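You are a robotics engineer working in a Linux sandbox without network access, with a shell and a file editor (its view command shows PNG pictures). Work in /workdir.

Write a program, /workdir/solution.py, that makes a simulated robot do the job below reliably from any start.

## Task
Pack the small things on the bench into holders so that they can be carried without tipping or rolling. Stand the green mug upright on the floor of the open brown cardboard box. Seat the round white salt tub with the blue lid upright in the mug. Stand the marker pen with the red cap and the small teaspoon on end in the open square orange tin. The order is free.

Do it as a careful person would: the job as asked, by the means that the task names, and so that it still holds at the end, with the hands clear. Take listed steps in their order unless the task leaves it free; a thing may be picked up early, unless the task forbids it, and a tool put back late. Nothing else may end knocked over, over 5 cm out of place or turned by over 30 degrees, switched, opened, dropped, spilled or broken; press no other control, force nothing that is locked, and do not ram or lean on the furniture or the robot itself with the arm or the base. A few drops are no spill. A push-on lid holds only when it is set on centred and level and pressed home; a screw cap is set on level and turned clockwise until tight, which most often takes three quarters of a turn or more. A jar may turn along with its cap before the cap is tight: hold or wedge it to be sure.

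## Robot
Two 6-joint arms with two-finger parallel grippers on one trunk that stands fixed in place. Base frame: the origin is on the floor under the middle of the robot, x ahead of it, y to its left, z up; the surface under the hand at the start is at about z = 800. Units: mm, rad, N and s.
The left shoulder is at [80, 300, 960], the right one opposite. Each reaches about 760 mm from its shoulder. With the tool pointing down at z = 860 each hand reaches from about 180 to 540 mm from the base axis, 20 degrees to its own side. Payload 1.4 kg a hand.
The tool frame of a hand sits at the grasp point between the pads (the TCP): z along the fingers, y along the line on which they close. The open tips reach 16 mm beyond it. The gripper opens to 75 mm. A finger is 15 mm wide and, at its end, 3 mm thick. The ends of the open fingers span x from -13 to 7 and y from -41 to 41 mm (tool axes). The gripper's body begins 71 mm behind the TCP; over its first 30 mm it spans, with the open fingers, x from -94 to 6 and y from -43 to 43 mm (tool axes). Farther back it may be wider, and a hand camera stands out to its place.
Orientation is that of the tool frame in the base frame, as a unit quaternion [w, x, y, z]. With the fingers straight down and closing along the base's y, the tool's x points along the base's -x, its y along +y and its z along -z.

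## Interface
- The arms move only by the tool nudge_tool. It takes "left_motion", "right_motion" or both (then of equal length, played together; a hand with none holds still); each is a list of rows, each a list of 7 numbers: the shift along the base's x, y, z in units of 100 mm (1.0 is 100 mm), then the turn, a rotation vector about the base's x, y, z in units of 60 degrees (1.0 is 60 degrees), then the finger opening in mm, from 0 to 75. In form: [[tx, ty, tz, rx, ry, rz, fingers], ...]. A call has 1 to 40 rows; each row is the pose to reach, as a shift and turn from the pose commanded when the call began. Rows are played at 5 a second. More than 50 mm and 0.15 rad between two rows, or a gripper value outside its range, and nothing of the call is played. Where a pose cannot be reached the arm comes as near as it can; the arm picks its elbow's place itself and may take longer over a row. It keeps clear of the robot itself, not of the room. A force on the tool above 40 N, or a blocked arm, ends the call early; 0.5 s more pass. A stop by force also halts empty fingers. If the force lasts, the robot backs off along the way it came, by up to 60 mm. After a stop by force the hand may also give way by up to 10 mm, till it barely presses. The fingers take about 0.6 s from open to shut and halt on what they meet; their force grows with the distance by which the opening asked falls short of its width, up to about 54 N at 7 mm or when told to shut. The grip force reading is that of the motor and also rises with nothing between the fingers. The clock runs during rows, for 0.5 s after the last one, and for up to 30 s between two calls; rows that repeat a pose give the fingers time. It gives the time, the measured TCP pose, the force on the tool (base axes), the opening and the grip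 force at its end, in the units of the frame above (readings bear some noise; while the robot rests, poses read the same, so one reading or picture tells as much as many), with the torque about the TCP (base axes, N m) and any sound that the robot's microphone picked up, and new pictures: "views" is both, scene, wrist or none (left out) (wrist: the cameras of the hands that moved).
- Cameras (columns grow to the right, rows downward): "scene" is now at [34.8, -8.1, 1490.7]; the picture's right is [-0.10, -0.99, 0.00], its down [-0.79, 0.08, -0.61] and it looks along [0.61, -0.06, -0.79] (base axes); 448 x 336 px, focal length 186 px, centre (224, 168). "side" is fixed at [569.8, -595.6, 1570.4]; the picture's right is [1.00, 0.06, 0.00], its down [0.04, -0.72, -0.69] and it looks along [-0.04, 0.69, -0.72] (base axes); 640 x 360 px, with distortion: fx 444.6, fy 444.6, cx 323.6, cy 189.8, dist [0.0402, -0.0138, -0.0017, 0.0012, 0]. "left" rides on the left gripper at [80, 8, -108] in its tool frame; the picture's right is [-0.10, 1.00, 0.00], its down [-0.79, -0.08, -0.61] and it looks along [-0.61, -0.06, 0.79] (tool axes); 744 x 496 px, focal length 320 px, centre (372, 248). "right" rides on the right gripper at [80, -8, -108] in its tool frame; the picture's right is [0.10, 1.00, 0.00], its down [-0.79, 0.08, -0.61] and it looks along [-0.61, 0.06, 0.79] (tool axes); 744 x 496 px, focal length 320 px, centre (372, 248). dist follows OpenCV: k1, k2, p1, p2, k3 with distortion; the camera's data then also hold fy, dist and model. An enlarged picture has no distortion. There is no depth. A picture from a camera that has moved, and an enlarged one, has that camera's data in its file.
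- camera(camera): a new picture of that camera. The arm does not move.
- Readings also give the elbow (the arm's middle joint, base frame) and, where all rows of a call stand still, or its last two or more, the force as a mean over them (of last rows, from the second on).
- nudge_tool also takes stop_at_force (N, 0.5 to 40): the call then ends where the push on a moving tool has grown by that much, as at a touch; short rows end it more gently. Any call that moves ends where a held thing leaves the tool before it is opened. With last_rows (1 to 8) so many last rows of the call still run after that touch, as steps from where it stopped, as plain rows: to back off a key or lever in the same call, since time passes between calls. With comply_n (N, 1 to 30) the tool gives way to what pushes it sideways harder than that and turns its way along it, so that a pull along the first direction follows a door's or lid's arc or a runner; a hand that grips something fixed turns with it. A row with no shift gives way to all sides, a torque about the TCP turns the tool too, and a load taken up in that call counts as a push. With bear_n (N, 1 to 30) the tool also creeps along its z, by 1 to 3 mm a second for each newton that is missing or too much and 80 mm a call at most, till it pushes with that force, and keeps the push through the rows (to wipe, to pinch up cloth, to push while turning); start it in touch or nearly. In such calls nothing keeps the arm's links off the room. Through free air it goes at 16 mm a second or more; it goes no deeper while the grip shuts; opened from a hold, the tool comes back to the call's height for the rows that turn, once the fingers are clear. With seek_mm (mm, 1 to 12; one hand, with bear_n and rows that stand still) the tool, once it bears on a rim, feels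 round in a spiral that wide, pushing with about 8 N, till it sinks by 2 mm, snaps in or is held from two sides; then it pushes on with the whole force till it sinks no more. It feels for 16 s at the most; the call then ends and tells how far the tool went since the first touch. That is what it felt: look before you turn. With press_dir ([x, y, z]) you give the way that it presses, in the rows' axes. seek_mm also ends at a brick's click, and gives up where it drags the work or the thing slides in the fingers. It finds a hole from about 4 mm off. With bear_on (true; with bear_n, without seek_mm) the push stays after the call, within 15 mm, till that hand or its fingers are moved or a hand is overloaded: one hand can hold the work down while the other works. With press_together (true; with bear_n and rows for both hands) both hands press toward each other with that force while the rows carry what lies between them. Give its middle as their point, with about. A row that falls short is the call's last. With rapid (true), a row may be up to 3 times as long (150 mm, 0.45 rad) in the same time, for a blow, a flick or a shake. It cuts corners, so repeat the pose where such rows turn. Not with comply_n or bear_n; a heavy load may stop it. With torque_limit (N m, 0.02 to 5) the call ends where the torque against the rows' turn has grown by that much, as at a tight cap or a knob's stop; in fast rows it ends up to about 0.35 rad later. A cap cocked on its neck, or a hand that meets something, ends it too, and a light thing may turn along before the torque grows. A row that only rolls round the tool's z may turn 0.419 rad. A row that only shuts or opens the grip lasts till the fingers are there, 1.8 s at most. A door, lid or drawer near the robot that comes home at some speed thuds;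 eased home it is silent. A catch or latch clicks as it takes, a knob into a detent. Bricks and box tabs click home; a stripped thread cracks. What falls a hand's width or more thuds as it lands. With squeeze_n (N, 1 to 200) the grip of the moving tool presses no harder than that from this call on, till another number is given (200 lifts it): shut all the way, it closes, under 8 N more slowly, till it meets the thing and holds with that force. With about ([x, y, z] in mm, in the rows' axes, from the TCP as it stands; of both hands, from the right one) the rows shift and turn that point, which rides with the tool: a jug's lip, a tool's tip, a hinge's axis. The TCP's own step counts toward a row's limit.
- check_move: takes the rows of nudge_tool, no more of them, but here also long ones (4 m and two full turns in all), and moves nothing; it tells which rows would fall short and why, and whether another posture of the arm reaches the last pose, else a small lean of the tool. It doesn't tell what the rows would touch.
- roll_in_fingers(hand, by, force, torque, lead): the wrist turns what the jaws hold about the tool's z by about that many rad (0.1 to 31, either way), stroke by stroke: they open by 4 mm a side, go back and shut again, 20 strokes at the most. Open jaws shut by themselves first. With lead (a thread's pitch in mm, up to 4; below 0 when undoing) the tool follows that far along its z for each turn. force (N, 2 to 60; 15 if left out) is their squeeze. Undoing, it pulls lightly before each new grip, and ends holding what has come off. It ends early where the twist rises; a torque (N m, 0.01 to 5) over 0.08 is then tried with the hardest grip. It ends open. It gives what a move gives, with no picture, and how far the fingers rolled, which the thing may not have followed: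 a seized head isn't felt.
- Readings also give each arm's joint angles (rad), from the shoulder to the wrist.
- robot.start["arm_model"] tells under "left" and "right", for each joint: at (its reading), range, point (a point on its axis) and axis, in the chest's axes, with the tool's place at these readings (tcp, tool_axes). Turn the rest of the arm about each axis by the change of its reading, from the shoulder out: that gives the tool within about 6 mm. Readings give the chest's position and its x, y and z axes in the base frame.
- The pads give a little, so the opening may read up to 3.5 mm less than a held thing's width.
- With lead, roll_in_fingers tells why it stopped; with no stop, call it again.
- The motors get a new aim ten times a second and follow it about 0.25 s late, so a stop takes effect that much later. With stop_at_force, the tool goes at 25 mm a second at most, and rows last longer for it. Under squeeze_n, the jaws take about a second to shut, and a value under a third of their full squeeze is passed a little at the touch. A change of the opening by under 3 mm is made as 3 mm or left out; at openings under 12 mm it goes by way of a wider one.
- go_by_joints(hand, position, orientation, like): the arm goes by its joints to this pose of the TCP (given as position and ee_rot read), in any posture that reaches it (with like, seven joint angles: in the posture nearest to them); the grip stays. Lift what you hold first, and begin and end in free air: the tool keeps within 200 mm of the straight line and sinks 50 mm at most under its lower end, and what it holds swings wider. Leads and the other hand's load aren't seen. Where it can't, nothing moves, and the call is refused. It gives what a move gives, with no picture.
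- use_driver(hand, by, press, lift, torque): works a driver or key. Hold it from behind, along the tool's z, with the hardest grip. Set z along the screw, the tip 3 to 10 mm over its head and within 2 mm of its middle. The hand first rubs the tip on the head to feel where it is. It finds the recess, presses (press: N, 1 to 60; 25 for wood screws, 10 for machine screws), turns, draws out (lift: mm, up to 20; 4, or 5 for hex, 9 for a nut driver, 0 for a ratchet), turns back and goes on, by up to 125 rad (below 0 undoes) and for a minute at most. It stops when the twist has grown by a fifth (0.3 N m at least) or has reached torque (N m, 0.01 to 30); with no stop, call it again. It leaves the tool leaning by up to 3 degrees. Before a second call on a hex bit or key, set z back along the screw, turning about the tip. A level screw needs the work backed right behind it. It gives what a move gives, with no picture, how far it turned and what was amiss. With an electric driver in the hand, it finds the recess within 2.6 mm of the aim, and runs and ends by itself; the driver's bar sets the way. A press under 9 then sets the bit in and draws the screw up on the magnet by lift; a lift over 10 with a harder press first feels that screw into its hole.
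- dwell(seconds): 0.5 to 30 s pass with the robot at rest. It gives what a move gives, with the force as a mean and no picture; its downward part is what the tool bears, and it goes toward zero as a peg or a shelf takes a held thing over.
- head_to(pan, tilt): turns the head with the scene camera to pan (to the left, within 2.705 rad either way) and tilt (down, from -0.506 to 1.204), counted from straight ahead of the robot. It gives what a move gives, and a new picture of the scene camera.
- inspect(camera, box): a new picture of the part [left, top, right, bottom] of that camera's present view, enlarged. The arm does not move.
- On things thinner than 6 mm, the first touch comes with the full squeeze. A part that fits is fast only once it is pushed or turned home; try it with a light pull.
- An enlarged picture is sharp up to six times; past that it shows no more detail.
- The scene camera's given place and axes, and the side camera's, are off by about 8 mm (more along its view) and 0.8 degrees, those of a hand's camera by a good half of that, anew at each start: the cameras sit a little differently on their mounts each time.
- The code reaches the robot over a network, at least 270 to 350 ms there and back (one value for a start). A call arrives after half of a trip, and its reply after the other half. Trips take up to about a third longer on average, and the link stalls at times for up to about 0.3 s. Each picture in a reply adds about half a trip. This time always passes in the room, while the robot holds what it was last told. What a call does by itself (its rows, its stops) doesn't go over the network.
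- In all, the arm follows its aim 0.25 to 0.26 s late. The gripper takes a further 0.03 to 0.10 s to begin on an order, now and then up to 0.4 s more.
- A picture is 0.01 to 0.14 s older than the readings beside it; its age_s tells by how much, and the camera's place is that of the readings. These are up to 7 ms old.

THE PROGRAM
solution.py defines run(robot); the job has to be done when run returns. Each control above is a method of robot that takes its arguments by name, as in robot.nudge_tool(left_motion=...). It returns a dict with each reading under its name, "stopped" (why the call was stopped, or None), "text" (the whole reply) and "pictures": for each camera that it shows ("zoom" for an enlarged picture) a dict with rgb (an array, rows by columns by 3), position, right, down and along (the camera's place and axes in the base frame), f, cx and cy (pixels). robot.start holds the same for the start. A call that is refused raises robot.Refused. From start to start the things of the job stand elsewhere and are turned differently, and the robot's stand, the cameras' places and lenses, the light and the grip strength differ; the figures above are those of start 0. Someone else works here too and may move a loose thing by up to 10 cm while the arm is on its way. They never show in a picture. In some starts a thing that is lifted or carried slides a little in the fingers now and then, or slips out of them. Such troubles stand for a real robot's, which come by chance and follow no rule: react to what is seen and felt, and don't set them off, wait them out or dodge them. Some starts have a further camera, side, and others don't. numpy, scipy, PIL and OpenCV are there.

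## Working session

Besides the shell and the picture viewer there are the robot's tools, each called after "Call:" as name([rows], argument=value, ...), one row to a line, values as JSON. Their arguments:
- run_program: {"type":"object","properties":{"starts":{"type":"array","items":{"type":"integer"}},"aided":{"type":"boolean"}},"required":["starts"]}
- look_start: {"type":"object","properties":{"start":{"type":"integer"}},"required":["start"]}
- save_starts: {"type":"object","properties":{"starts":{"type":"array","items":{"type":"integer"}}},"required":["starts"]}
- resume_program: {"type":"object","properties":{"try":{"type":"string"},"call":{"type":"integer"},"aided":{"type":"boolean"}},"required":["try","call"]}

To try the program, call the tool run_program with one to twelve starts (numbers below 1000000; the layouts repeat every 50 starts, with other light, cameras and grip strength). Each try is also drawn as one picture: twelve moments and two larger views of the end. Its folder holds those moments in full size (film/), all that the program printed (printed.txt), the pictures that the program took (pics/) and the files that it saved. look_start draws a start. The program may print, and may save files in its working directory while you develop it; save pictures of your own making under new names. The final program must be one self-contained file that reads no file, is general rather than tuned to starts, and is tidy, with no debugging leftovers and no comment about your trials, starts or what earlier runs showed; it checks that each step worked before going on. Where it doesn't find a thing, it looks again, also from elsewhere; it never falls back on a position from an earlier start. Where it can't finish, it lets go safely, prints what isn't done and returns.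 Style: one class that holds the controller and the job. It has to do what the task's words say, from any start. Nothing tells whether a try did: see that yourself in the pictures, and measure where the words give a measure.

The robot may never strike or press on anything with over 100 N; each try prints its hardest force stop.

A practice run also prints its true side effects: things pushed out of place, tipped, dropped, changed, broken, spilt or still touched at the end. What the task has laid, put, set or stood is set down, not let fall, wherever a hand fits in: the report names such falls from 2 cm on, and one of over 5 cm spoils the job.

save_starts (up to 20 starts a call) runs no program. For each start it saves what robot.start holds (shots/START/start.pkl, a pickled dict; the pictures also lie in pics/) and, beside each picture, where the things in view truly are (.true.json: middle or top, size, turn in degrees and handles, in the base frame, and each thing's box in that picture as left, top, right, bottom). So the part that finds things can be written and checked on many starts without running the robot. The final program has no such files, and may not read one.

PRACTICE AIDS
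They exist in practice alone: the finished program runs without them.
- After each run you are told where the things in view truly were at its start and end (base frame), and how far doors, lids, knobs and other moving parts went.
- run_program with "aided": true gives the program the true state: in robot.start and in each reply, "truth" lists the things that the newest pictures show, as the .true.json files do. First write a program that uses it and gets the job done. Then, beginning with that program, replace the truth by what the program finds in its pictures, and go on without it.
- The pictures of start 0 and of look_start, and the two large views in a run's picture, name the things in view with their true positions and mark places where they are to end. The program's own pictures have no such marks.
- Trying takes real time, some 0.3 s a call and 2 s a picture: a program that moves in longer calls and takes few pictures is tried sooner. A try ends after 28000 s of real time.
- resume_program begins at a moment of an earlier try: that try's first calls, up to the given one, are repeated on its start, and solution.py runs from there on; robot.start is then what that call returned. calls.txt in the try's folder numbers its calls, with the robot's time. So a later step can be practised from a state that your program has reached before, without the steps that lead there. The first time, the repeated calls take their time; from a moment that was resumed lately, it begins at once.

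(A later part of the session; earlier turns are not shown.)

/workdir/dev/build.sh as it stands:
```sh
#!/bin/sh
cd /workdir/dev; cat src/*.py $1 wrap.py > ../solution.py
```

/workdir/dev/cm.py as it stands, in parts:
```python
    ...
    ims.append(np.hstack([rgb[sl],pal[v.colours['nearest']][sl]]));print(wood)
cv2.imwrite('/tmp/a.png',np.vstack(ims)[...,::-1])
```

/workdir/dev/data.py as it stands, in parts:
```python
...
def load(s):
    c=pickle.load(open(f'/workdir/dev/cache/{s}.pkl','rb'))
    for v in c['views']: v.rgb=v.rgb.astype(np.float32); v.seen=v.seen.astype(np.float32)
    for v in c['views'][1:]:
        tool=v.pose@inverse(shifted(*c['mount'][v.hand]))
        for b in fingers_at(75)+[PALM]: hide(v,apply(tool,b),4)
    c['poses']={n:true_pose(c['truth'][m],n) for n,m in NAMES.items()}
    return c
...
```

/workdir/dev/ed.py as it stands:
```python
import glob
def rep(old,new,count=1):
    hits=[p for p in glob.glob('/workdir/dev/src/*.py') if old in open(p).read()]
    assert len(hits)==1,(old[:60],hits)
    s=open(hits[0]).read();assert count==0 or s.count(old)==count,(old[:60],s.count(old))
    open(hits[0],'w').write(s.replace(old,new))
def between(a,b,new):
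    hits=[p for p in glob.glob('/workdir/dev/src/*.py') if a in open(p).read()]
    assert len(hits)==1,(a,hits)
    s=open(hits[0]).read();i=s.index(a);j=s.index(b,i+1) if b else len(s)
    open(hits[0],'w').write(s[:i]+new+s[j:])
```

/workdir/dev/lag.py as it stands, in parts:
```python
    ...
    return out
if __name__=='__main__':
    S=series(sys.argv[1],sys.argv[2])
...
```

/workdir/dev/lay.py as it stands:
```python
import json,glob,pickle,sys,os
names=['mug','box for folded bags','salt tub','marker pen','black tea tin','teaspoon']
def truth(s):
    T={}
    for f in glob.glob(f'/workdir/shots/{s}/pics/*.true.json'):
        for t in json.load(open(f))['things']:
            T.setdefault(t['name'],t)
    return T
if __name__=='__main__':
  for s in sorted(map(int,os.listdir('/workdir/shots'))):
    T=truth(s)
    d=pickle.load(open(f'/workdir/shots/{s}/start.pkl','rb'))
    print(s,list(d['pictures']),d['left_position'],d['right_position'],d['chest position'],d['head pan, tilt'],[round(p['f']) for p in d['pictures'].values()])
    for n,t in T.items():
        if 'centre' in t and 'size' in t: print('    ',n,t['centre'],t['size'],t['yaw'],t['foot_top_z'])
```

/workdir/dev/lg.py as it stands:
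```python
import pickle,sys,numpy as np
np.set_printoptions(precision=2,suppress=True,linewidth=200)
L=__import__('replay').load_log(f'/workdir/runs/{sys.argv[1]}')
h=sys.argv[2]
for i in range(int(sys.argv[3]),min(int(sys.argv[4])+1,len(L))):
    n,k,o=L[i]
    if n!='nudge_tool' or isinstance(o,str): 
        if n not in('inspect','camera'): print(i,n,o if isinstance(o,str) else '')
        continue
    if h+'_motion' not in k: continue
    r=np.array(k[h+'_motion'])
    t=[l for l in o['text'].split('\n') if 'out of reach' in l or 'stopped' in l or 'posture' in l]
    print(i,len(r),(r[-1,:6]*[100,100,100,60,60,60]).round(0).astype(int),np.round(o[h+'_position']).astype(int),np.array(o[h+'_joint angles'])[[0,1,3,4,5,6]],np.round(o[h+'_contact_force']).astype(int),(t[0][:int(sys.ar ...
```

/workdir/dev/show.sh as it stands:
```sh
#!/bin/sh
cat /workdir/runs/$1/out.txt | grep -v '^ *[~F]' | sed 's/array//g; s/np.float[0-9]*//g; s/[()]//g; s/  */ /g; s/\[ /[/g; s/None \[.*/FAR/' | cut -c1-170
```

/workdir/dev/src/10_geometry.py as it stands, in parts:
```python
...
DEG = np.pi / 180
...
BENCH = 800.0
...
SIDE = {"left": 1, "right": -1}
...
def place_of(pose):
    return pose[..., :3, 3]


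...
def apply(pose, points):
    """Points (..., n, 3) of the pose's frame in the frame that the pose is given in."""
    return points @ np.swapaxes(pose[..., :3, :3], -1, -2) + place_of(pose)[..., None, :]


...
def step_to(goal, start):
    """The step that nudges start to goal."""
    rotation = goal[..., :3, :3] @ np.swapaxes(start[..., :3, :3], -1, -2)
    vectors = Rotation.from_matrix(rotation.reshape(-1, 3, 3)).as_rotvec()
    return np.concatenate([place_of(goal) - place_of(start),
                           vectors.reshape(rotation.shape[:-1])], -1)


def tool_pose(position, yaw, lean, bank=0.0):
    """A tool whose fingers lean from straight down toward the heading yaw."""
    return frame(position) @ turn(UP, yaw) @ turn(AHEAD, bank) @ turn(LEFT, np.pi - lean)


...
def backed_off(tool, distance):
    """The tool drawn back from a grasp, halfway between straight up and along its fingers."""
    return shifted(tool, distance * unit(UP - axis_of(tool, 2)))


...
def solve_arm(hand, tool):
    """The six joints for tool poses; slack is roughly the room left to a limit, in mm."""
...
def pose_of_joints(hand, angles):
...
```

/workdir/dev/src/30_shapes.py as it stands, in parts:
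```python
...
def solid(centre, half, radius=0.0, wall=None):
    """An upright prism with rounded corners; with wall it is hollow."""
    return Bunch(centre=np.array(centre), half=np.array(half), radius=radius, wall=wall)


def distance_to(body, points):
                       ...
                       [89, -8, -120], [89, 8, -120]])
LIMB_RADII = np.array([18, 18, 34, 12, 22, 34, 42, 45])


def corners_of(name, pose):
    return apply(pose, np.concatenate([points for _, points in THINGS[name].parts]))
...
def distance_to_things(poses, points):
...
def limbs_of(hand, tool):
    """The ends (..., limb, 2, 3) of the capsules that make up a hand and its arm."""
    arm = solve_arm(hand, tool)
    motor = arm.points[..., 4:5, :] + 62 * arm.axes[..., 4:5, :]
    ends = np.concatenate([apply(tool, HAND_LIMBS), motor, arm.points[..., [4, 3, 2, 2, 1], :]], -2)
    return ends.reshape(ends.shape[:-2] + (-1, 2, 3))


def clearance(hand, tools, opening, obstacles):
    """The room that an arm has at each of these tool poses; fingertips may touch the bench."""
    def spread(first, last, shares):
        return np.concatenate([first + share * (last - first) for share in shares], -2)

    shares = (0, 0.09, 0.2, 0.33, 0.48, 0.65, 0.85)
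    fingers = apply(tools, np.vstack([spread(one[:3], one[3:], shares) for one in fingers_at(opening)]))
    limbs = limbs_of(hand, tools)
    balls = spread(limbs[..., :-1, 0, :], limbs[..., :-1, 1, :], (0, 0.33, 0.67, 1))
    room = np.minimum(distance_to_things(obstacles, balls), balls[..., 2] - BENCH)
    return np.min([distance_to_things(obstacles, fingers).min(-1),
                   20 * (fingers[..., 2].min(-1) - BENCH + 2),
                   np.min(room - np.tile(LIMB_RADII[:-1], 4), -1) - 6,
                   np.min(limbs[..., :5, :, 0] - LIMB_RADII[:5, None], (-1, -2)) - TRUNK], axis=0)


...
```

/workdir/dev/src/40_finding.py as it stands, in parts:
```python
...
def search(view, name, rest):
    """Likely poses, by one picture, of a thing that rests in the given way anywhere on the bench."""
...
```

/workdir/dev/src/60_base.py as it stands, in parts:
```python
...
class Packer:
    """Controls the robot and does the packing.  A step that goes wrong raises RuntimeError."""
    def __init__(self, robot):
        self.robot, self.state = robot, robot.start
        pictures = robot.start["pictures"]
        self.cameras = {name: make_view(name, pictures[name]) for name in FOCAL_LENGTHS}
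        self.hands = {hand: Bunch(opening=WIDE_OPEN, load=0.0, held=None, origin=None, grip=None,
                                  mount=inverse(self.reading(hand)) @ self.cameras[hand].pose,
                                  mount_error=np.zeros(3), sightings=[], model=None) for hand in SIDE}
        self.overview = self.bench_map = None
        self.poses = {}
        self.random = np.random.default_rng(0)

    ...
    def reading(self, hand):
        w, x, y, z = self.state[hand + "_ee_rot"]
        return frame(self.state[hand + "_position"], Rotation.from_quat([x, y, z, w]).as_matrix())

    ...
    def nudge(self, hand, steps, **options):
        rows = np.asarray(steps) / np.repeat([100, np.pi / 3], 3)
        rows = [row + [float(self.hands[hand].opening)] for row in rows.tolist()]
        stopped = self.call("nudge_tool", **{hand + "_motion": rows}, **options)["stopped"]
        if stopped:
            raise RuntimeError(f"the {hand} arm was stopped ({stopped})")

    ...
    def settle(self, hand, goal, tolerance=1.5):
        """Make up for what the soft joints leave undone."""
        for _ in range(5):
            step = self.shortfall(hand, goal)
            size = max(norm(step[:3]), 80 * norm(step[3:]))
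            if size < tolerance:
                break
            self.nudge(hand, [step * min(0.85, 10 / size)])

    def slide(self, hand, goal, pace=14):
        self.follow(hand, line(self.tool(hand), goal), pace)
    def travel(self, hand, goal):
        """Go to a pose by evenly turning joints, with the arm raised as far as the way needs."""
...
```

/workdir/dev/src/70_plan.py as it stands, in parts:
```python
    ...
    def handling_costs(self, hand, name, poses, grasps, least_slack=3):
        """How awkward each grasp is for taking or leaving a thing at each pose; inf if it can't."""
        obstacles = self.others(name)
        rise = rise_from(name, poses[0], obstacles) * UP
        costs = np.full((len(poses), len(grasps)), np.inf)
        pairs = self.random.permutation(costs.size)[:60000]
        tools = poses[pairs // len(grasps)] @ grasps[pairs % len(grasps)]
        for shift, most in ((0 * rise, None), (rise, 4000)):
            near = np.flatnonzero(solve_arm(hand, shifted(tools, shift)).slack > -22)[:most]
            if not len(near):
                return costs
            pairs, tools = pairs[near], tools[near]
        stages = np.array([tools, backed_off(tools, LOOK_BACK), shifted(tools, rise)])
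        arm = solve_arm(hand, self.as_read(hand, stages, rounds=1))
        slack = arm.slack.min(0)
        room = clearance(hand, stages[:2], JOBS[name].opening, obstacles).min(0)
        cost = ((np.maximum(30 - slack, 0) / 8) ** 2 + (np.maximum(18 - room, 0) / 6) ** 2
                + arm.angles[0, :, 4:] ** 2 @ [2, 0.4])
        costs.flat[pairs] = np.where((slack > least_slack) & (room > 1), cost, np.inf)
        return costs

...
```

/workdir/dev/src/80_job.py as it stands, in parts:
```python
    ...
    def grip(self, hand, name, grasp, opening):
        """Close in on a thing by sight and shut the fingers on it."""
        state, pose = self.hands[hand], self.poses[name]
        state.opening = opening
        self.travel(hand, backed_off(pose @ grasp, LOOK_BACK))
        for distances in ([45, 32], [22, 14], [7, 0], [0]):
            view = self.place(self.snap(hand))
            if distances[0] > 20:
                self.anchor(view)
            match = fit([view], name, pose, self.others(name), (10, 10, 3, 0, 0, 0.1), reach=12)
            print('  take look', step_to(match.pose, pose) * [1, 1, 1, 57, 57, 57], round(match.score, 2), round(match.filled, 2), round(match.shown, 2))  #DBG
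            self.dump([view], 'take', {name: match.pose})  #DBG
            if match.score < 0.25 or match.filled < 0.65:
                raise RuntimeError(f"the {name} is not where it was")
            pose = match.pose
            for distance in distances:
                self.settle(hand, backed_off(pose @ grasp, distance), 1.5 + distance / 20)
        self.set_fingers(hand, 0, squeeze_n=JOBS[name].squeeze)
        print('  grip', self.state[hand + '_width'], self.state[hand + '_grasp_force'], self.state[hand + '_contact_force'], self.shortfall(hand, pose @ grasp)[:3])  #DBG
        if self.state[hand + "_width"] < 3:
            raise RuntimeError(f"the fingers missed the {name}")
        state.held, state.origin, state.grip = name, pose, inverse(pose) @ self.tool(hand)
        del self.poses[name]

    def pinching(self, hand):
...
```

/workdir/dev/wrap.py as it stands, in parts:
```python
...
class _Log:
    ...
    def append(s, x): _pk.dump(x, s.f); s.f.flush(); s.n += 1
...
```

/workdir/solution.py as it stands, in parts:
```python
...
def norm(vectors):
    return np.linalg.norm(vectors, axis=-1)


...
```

View /workdir/runs/024_start21/film.png

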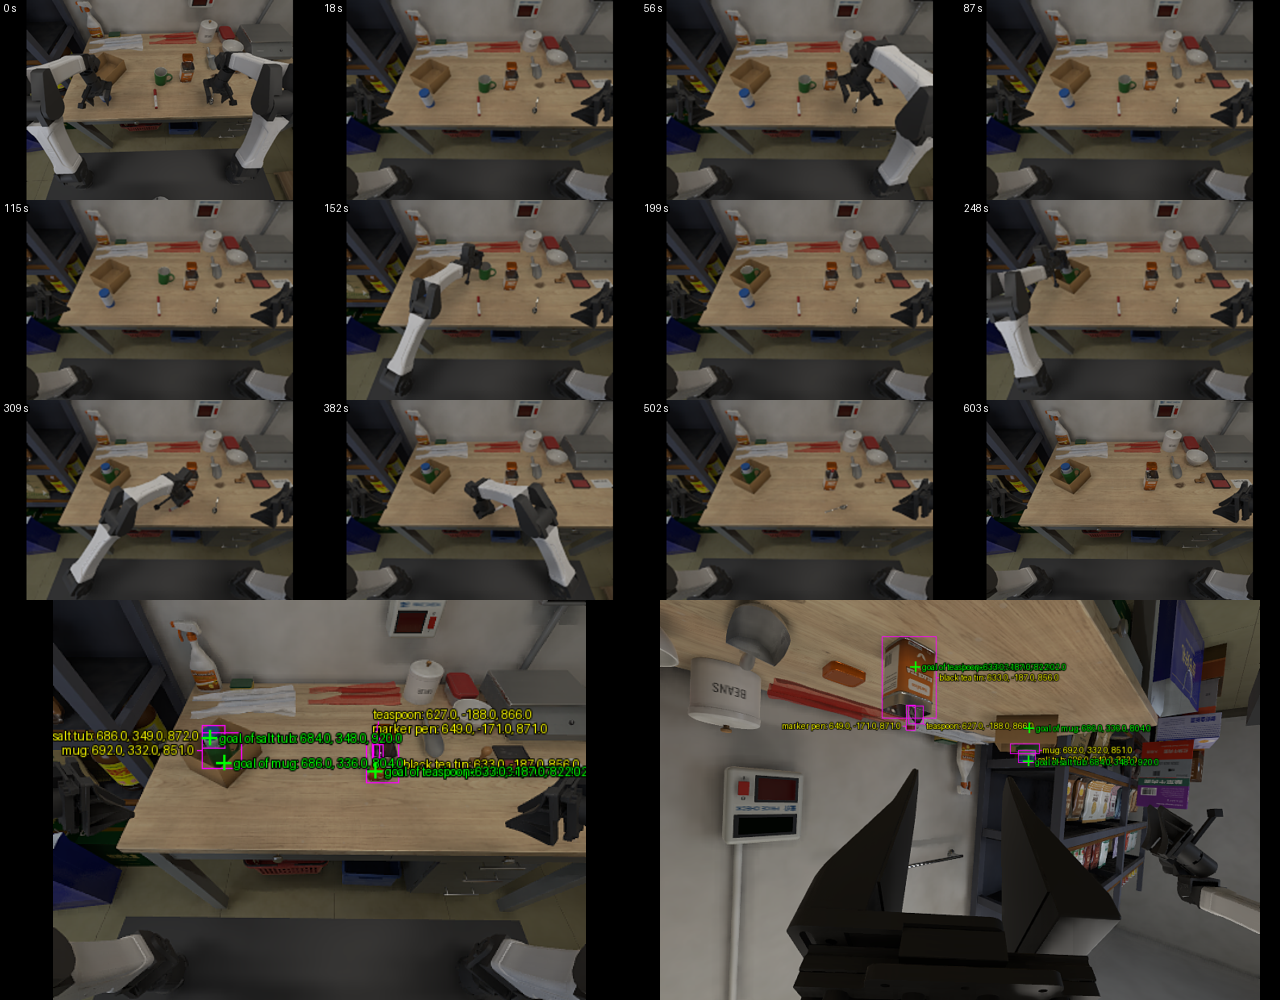

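```bash
cd /workdir/dev && grep -h '^!!.*None' ../runs/024_start{22,27,21,17}/out.txt | sed 's/.*can: //' | cut -c1-120 | sed 's/short by.*//; s/rows* [0-9, to-]*//g' | sort | uniq -c; ./show.sh 024_start27 | sed -n '/MOVE spoon/,/missed/p' | grep -v FAR | head -8;  ./show.sh 024_start22 | sed -n '/MOVE spoon/,/missed/p' | grep -v FAR | head -7; python3 lg.py 024_start27 right 345 349 0 | cut -c1-110; python3 lg.py 024_start22 right 250 254 0 | cut -c1-110; grep -h '^!! 3[45][05]' ../runs/024_start27/out.txt | cut -c60-200
python3 - <<'E'
import glob,re
for f in sorted(glob.glob('/workdir/runs/02[34]*/out.txt')):
    t=open(f).read()
    for blk in t.split('MOVE ')[1:]:
        if not blk.startswith('mug'):continue
        g=re.search(r'  grip ([\d.]+)',blk)
        if not g: continue
        ih=re.findall(r'in hand \[(.*?)\]',blk)
        print(blk.split('/')[1],g.group(1),[round(float(x.split()[4])) for x in ih],'SLIP' if 'left the tool' in blk else '',end=' | ')
E
echo; for s in 17 18 19 21 22 23 24 26 27; do ./show.sh 024_start$s | grep "locate pen" | head -1; done
```

```text
      1 (: joint 4 at its end (1 is at the shoulder); 
      2 (: the arm can't take that pose from this posture; 
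     46 (: the arm would meet the robot's body; 
MOVE spoon right 12.2 [55.3 0. 17.4] -29/28/0 call 326
 take look [-0.3 0.6 0.3 0. 0. 0.2] 0.98 0.97 0.85
 take look [-0.2 -0. 0.4 0. 0. -0.1] 0.98 0.97 0.85
 take look [-0.2 -0.1 0.3 0. 0. -0. ] 0.98 0.97 0.84
 take look [-0.3 0.1 0.4 0. 0. -0. ] 0.99 0.97 0.83
 grip 0.0 16.8 [2.4, -0.7, 1.6] [17.1 3.6 -93.3]
Trouble: the fingers missed the spoon.
MOVE spoon right 13.0 [54.4 0. 17.4] -29/21/0 call 380
MOVE spoon right 11.4 [56.2 0. 17.1] 5/35/0 call 229
 take look [-0.1 0.2 0. 0. 0. -0.2] 0.91 0.93 1.0
 take look [-1.1 -0.1 0.2 0. 0. 0. ] 0.74 0.77 1.0
 take look [0.4 0. 0.3 0. 0. -0. ] 0.68 0.72 1.0
 take look [0.6 -0.1 0.4 0. 0. 0. ] 0.72 0.72 1.0
 grip 0.0 41.8 [1.4, 1.1, 0.7] [2.5 0.2 -4. ]
Trouble: the fingers missed the spoon.
345 1 [  2   1 -10  -1  -1  -2] [ 255 -316  912] [-0.14 -0.46  2.44  0.79  1.52  0.08] [ 2 -2  2] 
346 1 [  2   1 -10  -1  -1  -2] [ 255 -316  912] [-0.14 -0.46  2.44  0.79  1.52  0.08] [ 2 -1  2] 
347 1 [  2   1 -10  -1  -1  -2] [ 255 -316  912] [-0.14 -0.46  2.44  0.79  1.52  0.08] [ 1 -2  2] 
348 1 [  2   1 -10  -1  -1  -2] [ 255 -316  912] [-0.14 -0.46  2.44  0.79  1.52  0.08] [ 2 -1  1] 
250 1 [ 2  0 -5  0  0  0] [ 302 -243  826] [ 0.26 -0.24  2.79 -0.03  1.65  0.15] [0 2 3] 
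251 1 [ 2  0 -5  0  0  0] [ 302 -243  826] [ 0.26 -0.24  2.79 -0.03  1.65  0.15] [1 1 2] 
252 5 [0 0 0 0 0 0] [ 301 -244  824] [ 0.26 -0.23  2.79 -0.03  1.65  0.15] [1 1 1] 
253 dwell 
254 5 [0 0 0 0 0 0] [ 301 -243  824] [ 0.26 -0.23  2.79 -0.03  1.65  0.15] [0 1 2] 
 the arm can: row 1 (row 1: the arm would meet the robot's body; short by 10.0 mm and 0.052 rad)"]
 the arm can: row 1 (row 1: the arm would meet the robot's body; short by 10.0 mm and 0.035 rad)"]
 the arm can: row 1 (row 1: the arm would meet the robot's body; short by 10.0 mm and 0.035 rad)"]
 the arm can: row 1 (row 1: the arm would meet the robot's body; short by 10.0 mm and 0.035 rad)"]
50 8.4 [-1, 1]  | 50 7.8 [1, -1]  | 28 6.0 [0, 0]  | 58 9.0 [-7, 1]  | 50 7.0 [0, -1]  | 66 8.4 [-3, 1]  | 50 7.8 [0, -1]  | 58 10.4 [-4, 2]  | 50 6.8 [-1, -1]  | 58 8.8 [-2] SLIP | 40 6.5 [-2, 1]  | 28 5.1 [0, 0]  | 66 9.2 [] SLIP | 50 7.6 [4, -7, 0]  | 66 9.9 [-3, -3]  | 66 8.5 [-5, 2]  | 66 8.5 [-2, 0]  | 50 7.6 [-3, 3]  | 66 11.2 [-9, 1]  | 50 8.1 [-1, 0]  | 66 10.3 [-2, 1]  | 50 8.4 [-2, 1]  | 58 8.6 [-3, 2]  | 50 9.3 [-2, 0]  | 50 9.6 [] SLIP | 66 9.9 [-9, 3]  | 
 locate pen [[331.4, 120.2, 800. ], 98, 0.98, 1.0, [331.5, 120.2, 800. ], 98, 0.98, 1.0]
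 locate pen [[367.2, 122.4, 800. ], -135, 0.99, 1.0, [367.2, 122.4, 800. ], -135, 0.99, 1.0]
 locate pen [[298.9, 84.3, 800. ], -122, 0.99, 1.0, [298.9, 84.3, 800. ], -122, 0.99, 1.0]
 locate pen [[460.5, 11. , 800. ], 3, 1.0, 1.0, [460.6, 11. , 800. ], 3, 1.0, 1.0]
 locate pen [[386.7, 34. , 800. ], 143, 1.0, 1.0, [386.7, 34. , 800. ], 143, 1.0, 1.0]
 locate pen [[314.7, 114.4, 800. ], 109, 0.98, 1.0, [314.7, 114.4, 800. ], 109, 0.98, 1.0]
 locate pen [[325.2, -85.3, 800. ], 25, 0.99, 1.0, [325.3, -85.3, 800. ], 25, 0.99, 1.0]
 locate pen [[533.2, 152.2, 800. ], -19, 1.0, 1.0, [533.3, 152.1, 800. ], -19, 1.0, 1.0]
 locate pen [[378.2, 116.1, 800. ], -87, 0.98, 1.0, [378.2, 116. , 800. ], -87, 0.98, 1.0]
```

```bash
cd /workdir/dev && cat > probe_body.py <<'E'


def run(robot):
    import pickle
    job = Packer(robot); rng = np.random.default_rng(1); out = []
    while len(out) < 1500:
        hand = ['left', 'right'][len(out) % 2]; side = SIDE[hand]
        t = tool_pose([rng.uniform(200, 420), side * rng.uniform(-200, 430), rng.choice([816, 880, rng.uniform(816, 1120)])], side * rng.uniform(-180, 150) * DEG, rng.uniform(-55, 95) * DEG)
        arm = solve_arm(hand, t)
        if arm.slack < -10 or clearance(hand, t, 44, {}) < -15: continue
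        if limbs_of(hand, t)[:6, :, 0].min() > 230 and abs(arm.angles[0]) < 1.0: continue
        a = arm.angles.copy(); a[0] *= 0.6; a[1] += 0.15; a[2] = min(a[2] - 0.3, 1.9)
        a0 = solve_arm(hand, job.reading(hand)).angles
        path = pose_of_joints(hand, np.concatenate([np.linspace(a0, a, 4)[1:], np.linspace(a, arm.angles, 3)[1:]]))
        rows = [r + [44] for r in (step_to(path, job.reading(hand)) / np.repeat([100, np.pi / 3], 3)).tolist()]
        try: r = robot.check_move(**{hand + '_motion': rows})
        except robot.Refused as e: r = {'text': 'REFUSED ' + str(e)}
        if len(out) < 2: print(r)
        out.append((hand, t, r['text']))
    pickle.dump(out, open('probe.pkl', 'wb'))
E
./build.sh probe_body.py
```

```text
(no output)
```

Call:
run_program(starts=[0])

```text
start 0: the program ran to its end; ended at 536 s after 1500 calls; force stops 0; side effects: none; picture: runs/025_start0/film.png
truly, at the start (base frame, mm): mug middle [713.0, -25.0, 847.0], turned 79.0 degrees; bag box top [719.0, 260.0, 804.0], turned -63.0 degrees; salt tub middle [417.0, 206.0, 861.0], turned 164.0 degrees; marker pen middle [508.0, 200.0, 809.0], turned 112.0 degrees; black tea tin middle [438.0, -27.0, 856.0], turned 5.0 degrees; teaspoon middle [620.0, -196.0, 807.0], turned -168.0 degrees; box for folded bags middle [719.0, 260.0, 845.0], turned -63.0 degrees; rubber stamp middle [680.0, -490.0, 839.0], turned -90.0 degrees; left packing bench drawer middle [673.0, 188.0, 672.0], slid to 0.0 (shut 0.0, open 620.0); right packing bench drawer middle [673.0, -528.0, 672.0], slid to 0.0 (shut 0.0, open 620.0); flour scoop middle [810.0, -345.0, 821.0], turned 0.0 degrees; ink pad middle [690.0, -620.0, 808.0], turned -90.0 degrees
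truly, at the end (base frame, mm): mug middle [713.0, -25.0, 847.0], turned 79.0 degrees; bag box top [719.0, 260.0, 804.0], turned -63.0 degrees; salt tub middle [417.0, 206.0, 861.0], turned 164.0 degrees; marker pen middle [508.0, 200.0, 809.0], turned 112.0 degrees; black tea tin middle [438.0, -27.0, 856.0], turned 5.0 degrees; teaspoon middle [620.0, -196.0, 807.0], turned -168.0 degrees; box for folded bags middle [719.0, 260.0, 845.0], turned -63.0 degrees; rubber stamp middle [680.0, -490.0, 839.0], turned -90.0 degrees; left packing bench drawer middle [673.0, 188.0, 672.0], slid to 0.0 (shut 0.0, open 620.0); flour scoop middle [810.0, -345.0, 821.0], turned 0.0 degrees; right packing bench drawer middle [673.0, -528.0, 672.0], slid to 0.0 (shut 0.0, open 620.0); ink pad middle [690.0, -620.0, 808.0], turned -90.0 degrees
truly, parts that move: left packing bench drawer slides from 0 (shut) to 620 (open) mm: 0 at the start, 0 to 0 on the way, 0 at the end; right packing bench drawer slides from 0 (shut) to 620 (open) mm: 0 at the start, 0 to 0 on the way, 0 at the end
```

```bash
cd /workdir/dev && ./build.sh; head -c 900 ../runs/025_start0/out.txt; python3 - <<'E'
import pickle,re,collections
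D=pickle.load(open('/workdir/runs/025_start0/probe.pkl','rb'))
C=collections.Counter(re.sub(r'[-\d.]+','#',t)[:170] for h,p,t in D)
for k,v in C.most_common(8):print(v,repr(k))
print([t for h,p,t in D if 'body' in t][0])
E
```

```text
{'stopped': None, 'text': 'every row is in reach', 'every row is in reach': '', 'pictures': {}}
{'stopped': None, 'text': 'right hand would fall short: row 3, 4, 5 (row 3: joint 4 at its end (1 is at the shoulder); short by 15.0 mm and 0.087 rad; no clear posture reaches the last pose from here; it does with the tool turned by [0.175, -0.192, -0.035] rad about the base axes)', 'right hand would fall short': 'row 3, 4, 5 (row 3: joint 4 at its end (1 is at the shoulder); short by 15.0 mm and 0.087 rad; no clear posture reaches the last pose from here; it does with the tool turned by [0.175, -0.192, -0.035] rad about the base axes)', 'pictures': {}}
cpu 7.330229039 MB 103
1292 'every row is in reach'
84 "left hand would fall short: row # (row #: the arm would meet the robot's body; short by # mm and # rad; no clear posture reaches the last pose from here; it does with the"
68 "right hand would fall short: row # (row #: the arm would meet the robot's body; short by # mm and # rad; no clear posture reaches the last pose from here; it does with th"
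18 "right hand would fall short: row # (row #: the arm would meet the robot's body; short by # mm and # rad; no clear posture reaches the last pose from here)"
9 "left hand would fall short: row # (row #: the arm would meet the robot's body; short by # mm and # rad; no clear posture reaches the last pose from here)"
7 'right hand would fall short: row #, #, # (row #: joint # at its end (# is at the shoulder); short by # mm and # rad; no clear posture reaches the last pose from here; it '
6 'left hand would fall short: row #, #, # (row #: joint # at its end (# is at the shoulder); short by # mm and # rad; no clear posture reaches the last pose from here; it d'
5 'right hand would fall short: row #, # (row #: joint # at its end (# is at the shoulder); short by # mm and # rad; no clear posture reaches the last pose from here; it doe'
left hand would fall short: row 5 (row 5: the arm would meet the robot's body; short by 18.0 mm and 0.07 rad; no clear posture reaches the last pose from here; it does with the tool turned by [0.0, 0.227, -0.14] rad about the base axes)
```

```bash
cd /workdir/dev && cat > bodyfit.py <<'E'
import pickle,re,sys;sys.path.insert(0,'/workdir')
from solution import *
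D=[d for d in pickle.load(open('/workdir/runs/025_start0/probe.pkl','rb')) if 'body' in d[2] or 'every' in d[2]]
hit=np.array(['body' in d[2] for d in D]);short=np.array([float(re.search(r'short by ([\d.]+)',d[2]).group(1)) if h else 0 for d,h in zip(D,hit)])
L=np.array([limbs_of(h,t)*[1,SIDE[h],1] for h,t,_ in D]);A=np.array([solve_arm(h,t).angles*[SIDE[h],1,1,1,SIDE[h],SIDE[h]] for h,t,_ in D])
C=np.array([clearance(h,t,44,{}) for h,t,_ in D]);SL=np.array([solve_arm(h,t).slack for h,t,_ in D])
if __name__=='__main__':
    print(hit.sum(),(hit&(C>1)&(SL>3)).sum(),(hit&(C>10)&(SL>15)).sum())
    def sc(x,y,t):
        im=np.full((400,450,3),255,np.uint8);X=(x-x.min())/np.ptp(x)*430+10;Y=390-(y-y.min())/np.ptp(y)*360
        for i in np.argsort(hit):cv2.circle(im,(int(X[i]),int(Y[i])),2,(0,0,255) if hit[i] else (150,150,150),-1)
        cv2.putText(im,f'{t} {x.min():.1f}..{x.max():.1f}, {y.min():.1f}..{y.max():.1f}',(3,15),0,.45,0);return im
    cam=L[:,4].mean(1);mot=L[:,5,0];palm=L[:,1].mean(1)
    r=lambda p:norm(p[:,:2]-[80,300])
    cv2.imwrite('/tmp/a.png',np.vstack([np.hstack([sc(cam[:,1],cam[:,0],'cam y,x'),sc(r(cam),cam[:,2],'cam r,z'),sc(A[:,0],A[:,2],'swing,fold')]),np.hstack([sc(mot[:,1],mot[:,0],'motor y,x'),sc(r(mot),mot[:,2],'mot r,z'),sc(A[:,3],A[:,5],'nod,roll')])]))
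E
python3 bodyfit.py
```

```text
179 120 70
```

View /tmp/a.png

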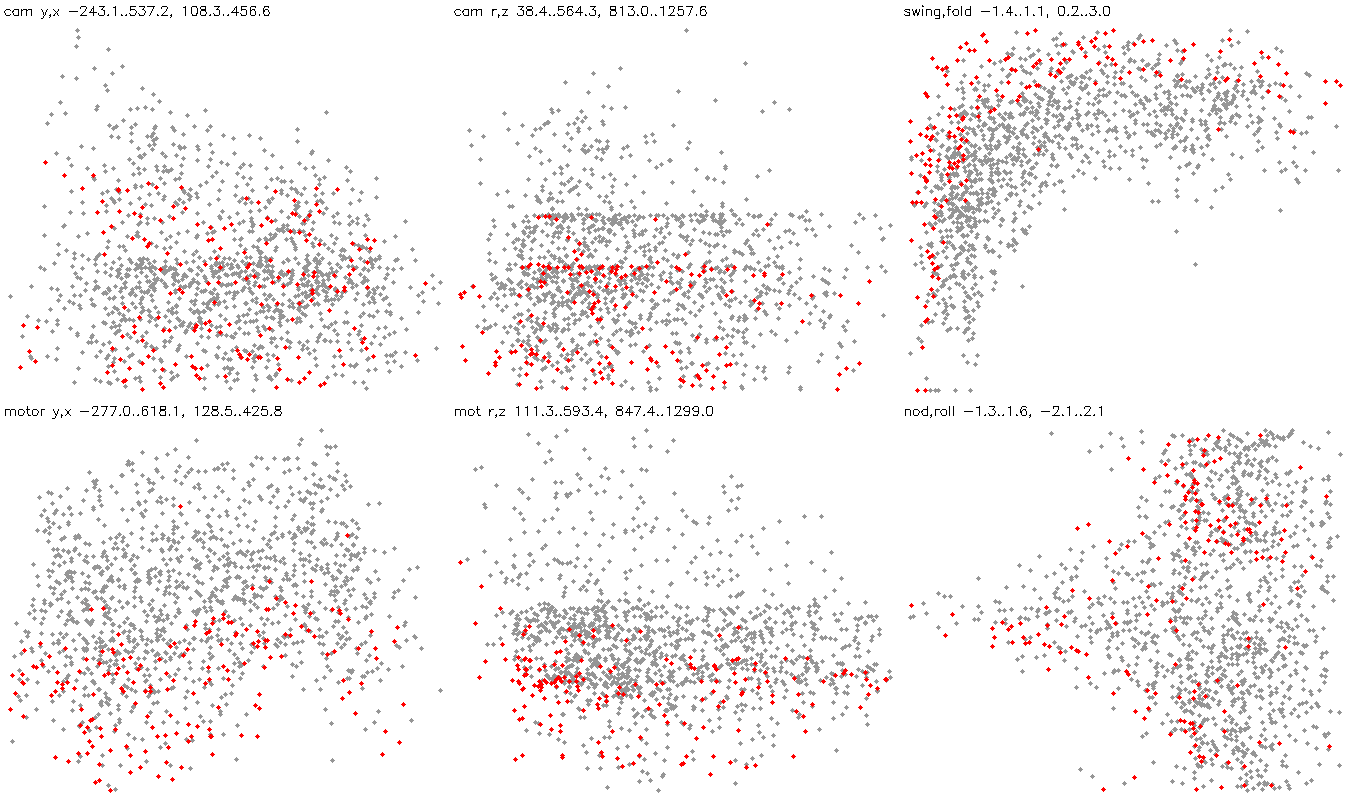

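```bash
cd /workdir/dev && cat > bodyfit2.py <<'E'
from bodyfit import *
F={}
for i in range(7):
    p=L[:,i,0][:,None]+np.linspace(0,1,7)[:,None]*(L[:,i,1]-L[:,i,0])[:,None]
    F[f'x{i}']=p[...,0].min(1);F[f'r{i}']=norm(p[...,:2]-[80,300]).min(1)
    for z in (880,920,960): F[f'b{i}_{z}']=norm(p-[80,300,z]).min(1);F[f'ob{i}_{z}']=norm(p-[80,-300,z]).min(1)
    for cx in (0,-100,-400): F[f'c{i}_{cx}']=norm(p[...,:2]-[cx,0]).min(1)+cx
    F[f'or{i}']=norm(p[...,:2]-[80,-300]).min(1);F[f'y{i}']=p[...,1].min(1)
for j,n in enumerate('swing lift fold nod wag roll'.split()):F[n]=A[:,j];F['-'+n]=-A[:,j]
left=np.ones(len(hit),bool)
for it in range(8):
    best=None
    for n,f in F.items():
        o=np.argsort(np.where(left,f,np.inf))[:left.sum()];g=np.cumsum(np.where(hit[o],1,-0.5));k=g.argmax()
        if best is None or g[k]>best[0]:best=(g[k],n,f[o[k]])
    m=left&(F[best[1]]<=best[2]);left&=~m
    print(best[1],round(best[2],2),'hits',(m&hit).sum(),'free',(m&~hit).sum(),'left',(left&hit).sum())
E
python3 bodyfit2.py; grep -n "def arm_base" -A3 src/10_geometry.py
```

```text
b5_880 180.05 hits 48 free 30 left 131
swing -1.24 hits 46 free 42 left 85
b4_920 59.03 hits 5 free 1 left 80
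c1_-400 175.94 hits 22 free 37 left 58
c0_-400 173.43 hits 4 free 4 left 54
ob1_960 151.64 hits 2 free 2 left 52
c2_0 189.75 hits 6 free 10 left 46
ob3_880 122.99 hits 1 free 0 left 45
136:def arm_base(hand):
137-    return np.array([60.0, 300.0 * SIDE[hand], 960.0])
138-
139-
```

```bash
cd /workdir/dev && cat > bodyfit3.py <<'E'
from bodyfit import *
def sc(x,y,t,m):
    x,y,h=x[m],y[m],hit[m]
    im=np.full((400,450,3),255,np.uint8);X=(x-x.min())/np.ptp(x)*430+10;Y=390-(y-y.min())/np.ptp(y)*360
    for i in np.argsort(h):cv2.circle(im,(int(X[i]),int(Y[i])),2+int(short[m][i]>15),(0,0,255) if h[i] else (150,150,150),-1)
    cv2.putText(im,f'{t} {x.min():.1f}..{x.max():.1f}, {y.min():.1f}..{y.max():.1f}',(3,15),0,.45,0);return im
m=A[:,0]>-0.9;T=np.array([place_of(t)*[1,SIDE[h],1] for h,t,_ in D]);K=L[:,6,0]
r=lambda p:norm(p[:,:2]-[60,300])
cv2.imwrite('/tmp/a.png',np.vstack([np.hstack([sc(r(K),K[:,2],'knuckle r,z',m),sc(A[:,4],A[:,5],'wag,roll',m),sc(A[:,3],A[:,2],'nod,fold',m)]),np.hstack([sc(T[:,1],T[:,0],'tcp y,x',m|True),sc(A[:,0],T[:,2],'swing,z',~m),sc(A[:,0],A[:,5],'swing,roll',~m)])]))
E
python3 bodyfit3.py
```

```text
(no output)
```

View /tmp/a.png

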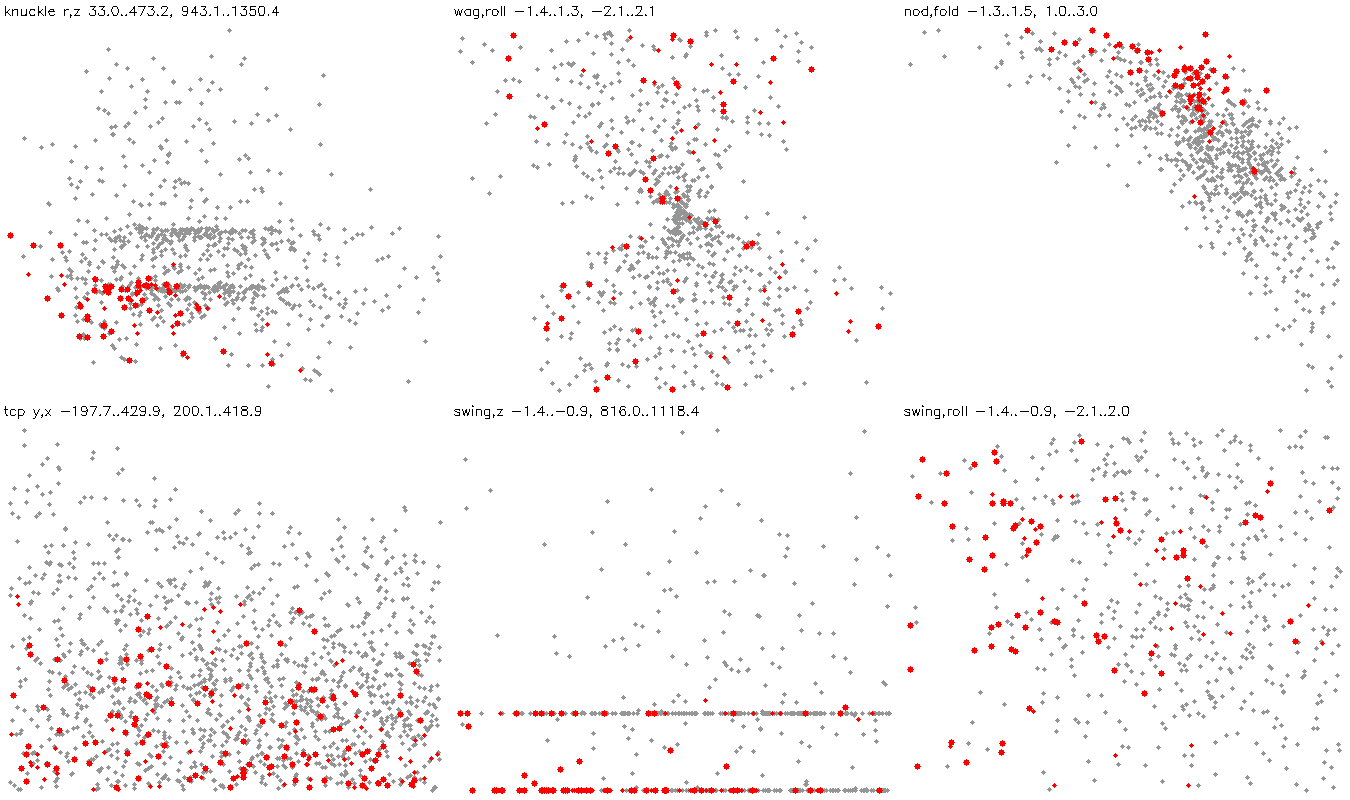

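```bash
cd /workdir/dev && cat > bodyfit2.py <<'E'
from bodyfit import *
F={}
T=np.array([t for h,t,_ in D])
P={f't{x}_{z}':apply(T,np.array([[x,0,z]]))[:,0][:,None] for x in (-70,-44,-20,0,40,80) for z in (0,-40,-70,-100,-130,-166,-200)}
for i in range(7): P[f'L{i}']=L[:,i,0][:,None]+np.linspace(0,1,7)[:,None]*(L[:,i,1]-L[:,i,0])[:,None]
for n,p in P.items():
    for x0 in (0,60,120):
        for z0 in range(820,1001,20):
            F[f'{n} {x0} {z0} box']=np.hypot(np.maximum(p[...,0]-x0,0),np.maximum(p[...,2]-z0,0)).min(1)
            F[f'{n} {x0} {z0} rod']=np.hypot(p[...,0]-x0,p[...,2]-z0).min(1)
for j,n in enumerate('swing lift fold nod wag roll'.split()):F[n]=A[:,j];F['-'+n]=-A[:,j]
left=np.ones(len(hit),bool)
for it in range(6):
    best=None
    for n,f in F.items():
        o=np.argsort(np.where(left,f,np.inf))[:left.sum()];g=np.cumsum(np.where(hit[o],1,-0.7));k=g.argmax()
        if best is None or g[k]>best[0]:best=(g[k],n,f[o[k]])
    m=left&(F[best[1]]<=best[2]);left&=~m
    print(best[1],round(best[2],2),'hits',(m&hit).sum(),'free',(m&~hit).sum(),'left',(left&hit).sum())
E
python3 bodyfit2.py
```

```text
t-20_-100 120 860 box 119.66 hits 149 free 49 left 30
L4 120 820 rod 55.53 hits 15 free 1 left 15
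t40_-130 0 1000 rod 144.02 hits 3 free 1 left 12
t0_0 0 820 box 202.12 hits 3 free 2 left 9
t80_-200 120 920 box 0.0 hits 2 free 5 left 7
t80_-70 120 900 rod 18.12 hits 1 free 0 left 6
```

```bash
cd /workdir/dev && cat > bodyfit2.py <<'E'
from bodyfit import *
T=np.array([t for h,t,_ in D])
def d(p,x0,z0): return np.hypot(np.maximum(p[...,0]-x0,0),np.maximum(p[...,2]-z0,0))
R=[]
for x0 in range(60,200,10):
  for z0 in range(820,960,10):
    for kind in ('limbs','ball+limbs','ball'):
      for r in ((0,) if kind!='ball+limbs' else (60,75,90,105)):
        fl=np.min(d(L[:,:6],x0,z0)-LIMB_RADII[:6,None],axis=(1,2));fb=d(apply(T,np.array([[-15,0,-100]]))[:,0],x0,z0)-r
        f={'limbs':fl,'ball':fb,'ball+limbs':np.minimum(fl,fb)}[kind]
        m=C>0;o=np.argsort(f[m]);g=np.cumsum(np.where(hit[m][o],1,-0.25));k=g.argmax()
        R.append((g[k],kind,r,x0,z0,round(f[m][o[k]]),hit[m][o[:k+1]].sum(),(~hit[m][o[:k+1]]).sum(),hit[m][o[k+1:]].sum(),np.sort(f[m&hit])[-6:].round()))
for kind in ('limbs','ball+limbs','ball'):
    for r in sorted([r for r in R if r[1]==kind],key=lambda r:-r[0])[:2]:print(*r)
E
python3 bodyfit2.py
```

```text
94.0 limbs 0 190 900 -17 128 136 11 [-10.  -7.  -1.  -1.   5.   7.]
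92.5 limbs 0 180 890 -6 128 142 11 [ 1.  8.  9. 10. 15. 17.]
121.0 ball+limbs 105 150 840 6 134 52 5 [ 6.  7. 11. 12. 12. 12.]
120.5 ball+limbs 105 140 820 25 130 38 9 [27. 29. 32. 32. 34. 35.]
113.75 ball 0 130 820 145 135 85 4 [145. 145. 149. 151. 157. 160.]
113.25 ball 0 140 830 131 135 87 4 [131. 131. 135. 136. 143. 146.]
```

```bash
cd /workdir/dev && sed -n 1,30p src/10_geometry.py && cat > e4.py <<'E'
from ed import *
rep('''    return np.min([distance_to_things(obstacles, fingers).min(-1),
                   20 * (fingers[..., 2].min(-1) - BENCH + 2),
                   np.min(room - np.tile(LIMB_RADII[:-1], 4), -1) - 6,
''','''    return np.min([distance_to_things(obstacles, fingers).min(-1),
                   20 * (fingers[..., 2].min(-1) - BENCH + 2),
                   np.min(np.minimum(room, distance_to(STAND, balls)) - np.tile(LIMB_RADII[:-1], 4), -1) - 6,
                   distance_to(STAND, apply(tools, HAND_MIDDLE))[..., 0] - HAND_RADIUS,
''')
rep('''LIMB_RADII = np.array([18, 18, 34, 12, 22, 34, 42, 45])
''','''LIMB_RADII = np.array([18, 18, 34, 12, 22, 34, 42, 45])
HAND_MIDDLE, HAND_RADIUS = np.array([[-15, 0, -100]]), 115
STAND = solid((0, 0, 420), (150, 600, 420))
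''')
rep('''        """Make up for what the soft joints leave undone."""
''','''        """Make up for what the soft joints leave undone; returns about how many mm are left."""
''')
rep('''            self.nudge(hand, [step * min(0.85, 10 / size)])
''','''            self.nudge(hand, [step * min(0.85, 10 / size)])
        return size
''')
rep('''                self.settle(hand, backed_off(pose @ grasp, distance), 1.5 + distance / 20)
''','''                if self.settle(hand, backed_off(pose @ grasp, distance), 1.5 + distance / 20) > 20:
                    raise RuntimeError(f"the {hand} hand cannot get to the {name}")
''')
rep('''        state.opening = opening
        self.travel(hand, backed''','''        state.opening = opening
        state.misses.append(pose @ grasp)
        self.travel(hand, backed''')
rep('''        del self.poses[name]
''','''        del self.poses[name], state.misses[-1]
''')
rep('sightings=[], model=None)','sightings=[], model=None, misses=[])')
rep('''        costs.flat[pairs] = np.where''','''        for miss in self.hands[hand].misses:
            cost += 6 * np.exp(-norm(step_to(tools, miss) / np.repeat([30, 0.3], 3)) ** 2)
        costs.flat[pairs] = np.where''')
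E
python3 e4.py; ./build.sh;  (python3 plantest.py mug,tub,pen,spoon 0 1 2 4 6 $(seq 8 19) > /tmp/p1.txt 2>&1 & python3 plantest.py mug,tub,pen,spoon $(seq 21 30) $(seq 32 39) > /tmp/p2.txt 2>&1; wait); cat /tmp/p1.txt /tmp/p2.txt | sed 's/(tow[^)]*) //; s/ s[0-9]\+//g; s/| mug[^|]*//; s/ x[-0-9]* [-0-9]*//g; s/ [0-9]*s$//' | paste - - 
```

```text
"""Pack a mug, a salt tub, a marker pen and a teaspoon into their holders.

The head camera maps the wood grain of the bench.  Each hand picture is matched to that map,
which tells where the hand truly is and trains a model of the arm's reading errors.  Things
are found by fitting their shapes to colour maps.  Every grasp and path is checked for reach
and clearance before it is played, and every step is checked by sight afterwards.

Units are mm and rad.  A pose is a 4 x 4 matrix; most helpers take stacks of them.
"""
from functools import partial
from itertools import islice
from types import SimpleNamespace as Bunch

import cv2
import numpy as np
from scipy.linalg import block_diag
from scipy.spatial.transform import Rotation

DEG = np.pi / 180
AHEAD, LEFT, UP = np.eye(3)
BENCH = 800.0
TRUNK = 100.0
SIDE = {"left": 1, "right": -1}
WIDE_OPEN = 75.0


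# ---------------------------------------------------------------------------------- geometry

def norm(vectors):
    return np.linalg.norm(vectors, axis=-1)
 0 | tub L6 70 | pen L3 -21 | spoon R12 42	 1 | tub L6 70 | pen L2 -7 | spoon R7 -14
 2 | tub L7 70 | pen R8 35 | spoon R6 0	 4 | tub L6 70 | pen L2 -14 | spoon R10 0
 6 | tub R6 70 | pen R2 -14 | spoon R8 -7	 8 | tub L7 62 | pen L8 14 | spoon R9 -21
 9 | tub L7 54 | pen L2 0 | spoon R8 -7	10 | tub L6 62 | pen L2 -14 | spoon R10 7
11 | tub L6 70 | pen L2 0 | spoon R16 7 > R8 0	12 | tub L7 62 | pen R2 -14 | spoon R15 21 > R8 0
13 | tub L6 70 | pen R3 0 | spoon R6 0	14 | tub R6 70 | pen L2 -7 | spoon R9 -21
15 | tub L6 70 | pen L2 0 | spoon R8 0	16 | tub L7 54 | pen L9 28 | spoon R15 35
17 | tub L7 62 | pen L2 -7 | spoon R7 0	18 | tub L7 54 | pen L2 -7 | spoon R6 0
19 | tub L8 54 | pen L2 -7 | spoon R7 0	21 | tub L6 70 | pen R9 21 > R2 -7 | spoon R15 0 > R9 -7
22 | tub L7 54 | pen R3 -14 | spoon R19 28	23 | tub L6 70 | pen L2 -7 | spoon R7 0
24 | tub L8 54 | pen R2 0 | spoon R14 7	25 | tub L6 70 | pen L2 -14 | spoon R10 0
26 | tub L7 62 | pen L7 42 | spoon R14 14 > R7 0	27 | tub L8 46 | pen L4 -7 | spoon R15 -7 > R9 -7
28 | tub L6 70 | pen L3 -7 | spoon L11 7 > L5 0	29 | tub L6 70 | pen L3 -14 | spoon R15 21 > R7 0
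30 | tub L8 46 | pen L3 -14 | spoon R6 0	32 | tub L7 62 | pen L2 -14 | spoon R14 35 > R7 0
33 | tub L7 54 | pen R2 -14 | spoon R6 -14	34 | tub L6 70 | pen R9 42 | spoon L17 35 > L10 7
35 | tub L6 70 | pen R2 0 | spoon R11 -7	36 | tub L6 70 | pen R3 -14 | spoon R6 0
37 | tub L6 70 | pen L2 0 | spoon R14 -7 > L8 0	38 | tub L8 62 | pen L2 -14 | spoon R16 -7 > R8 -14
39 | tub L6 70 | pen L9 42 > L2 -7 | spoon R17 7 > R9 -7	
```

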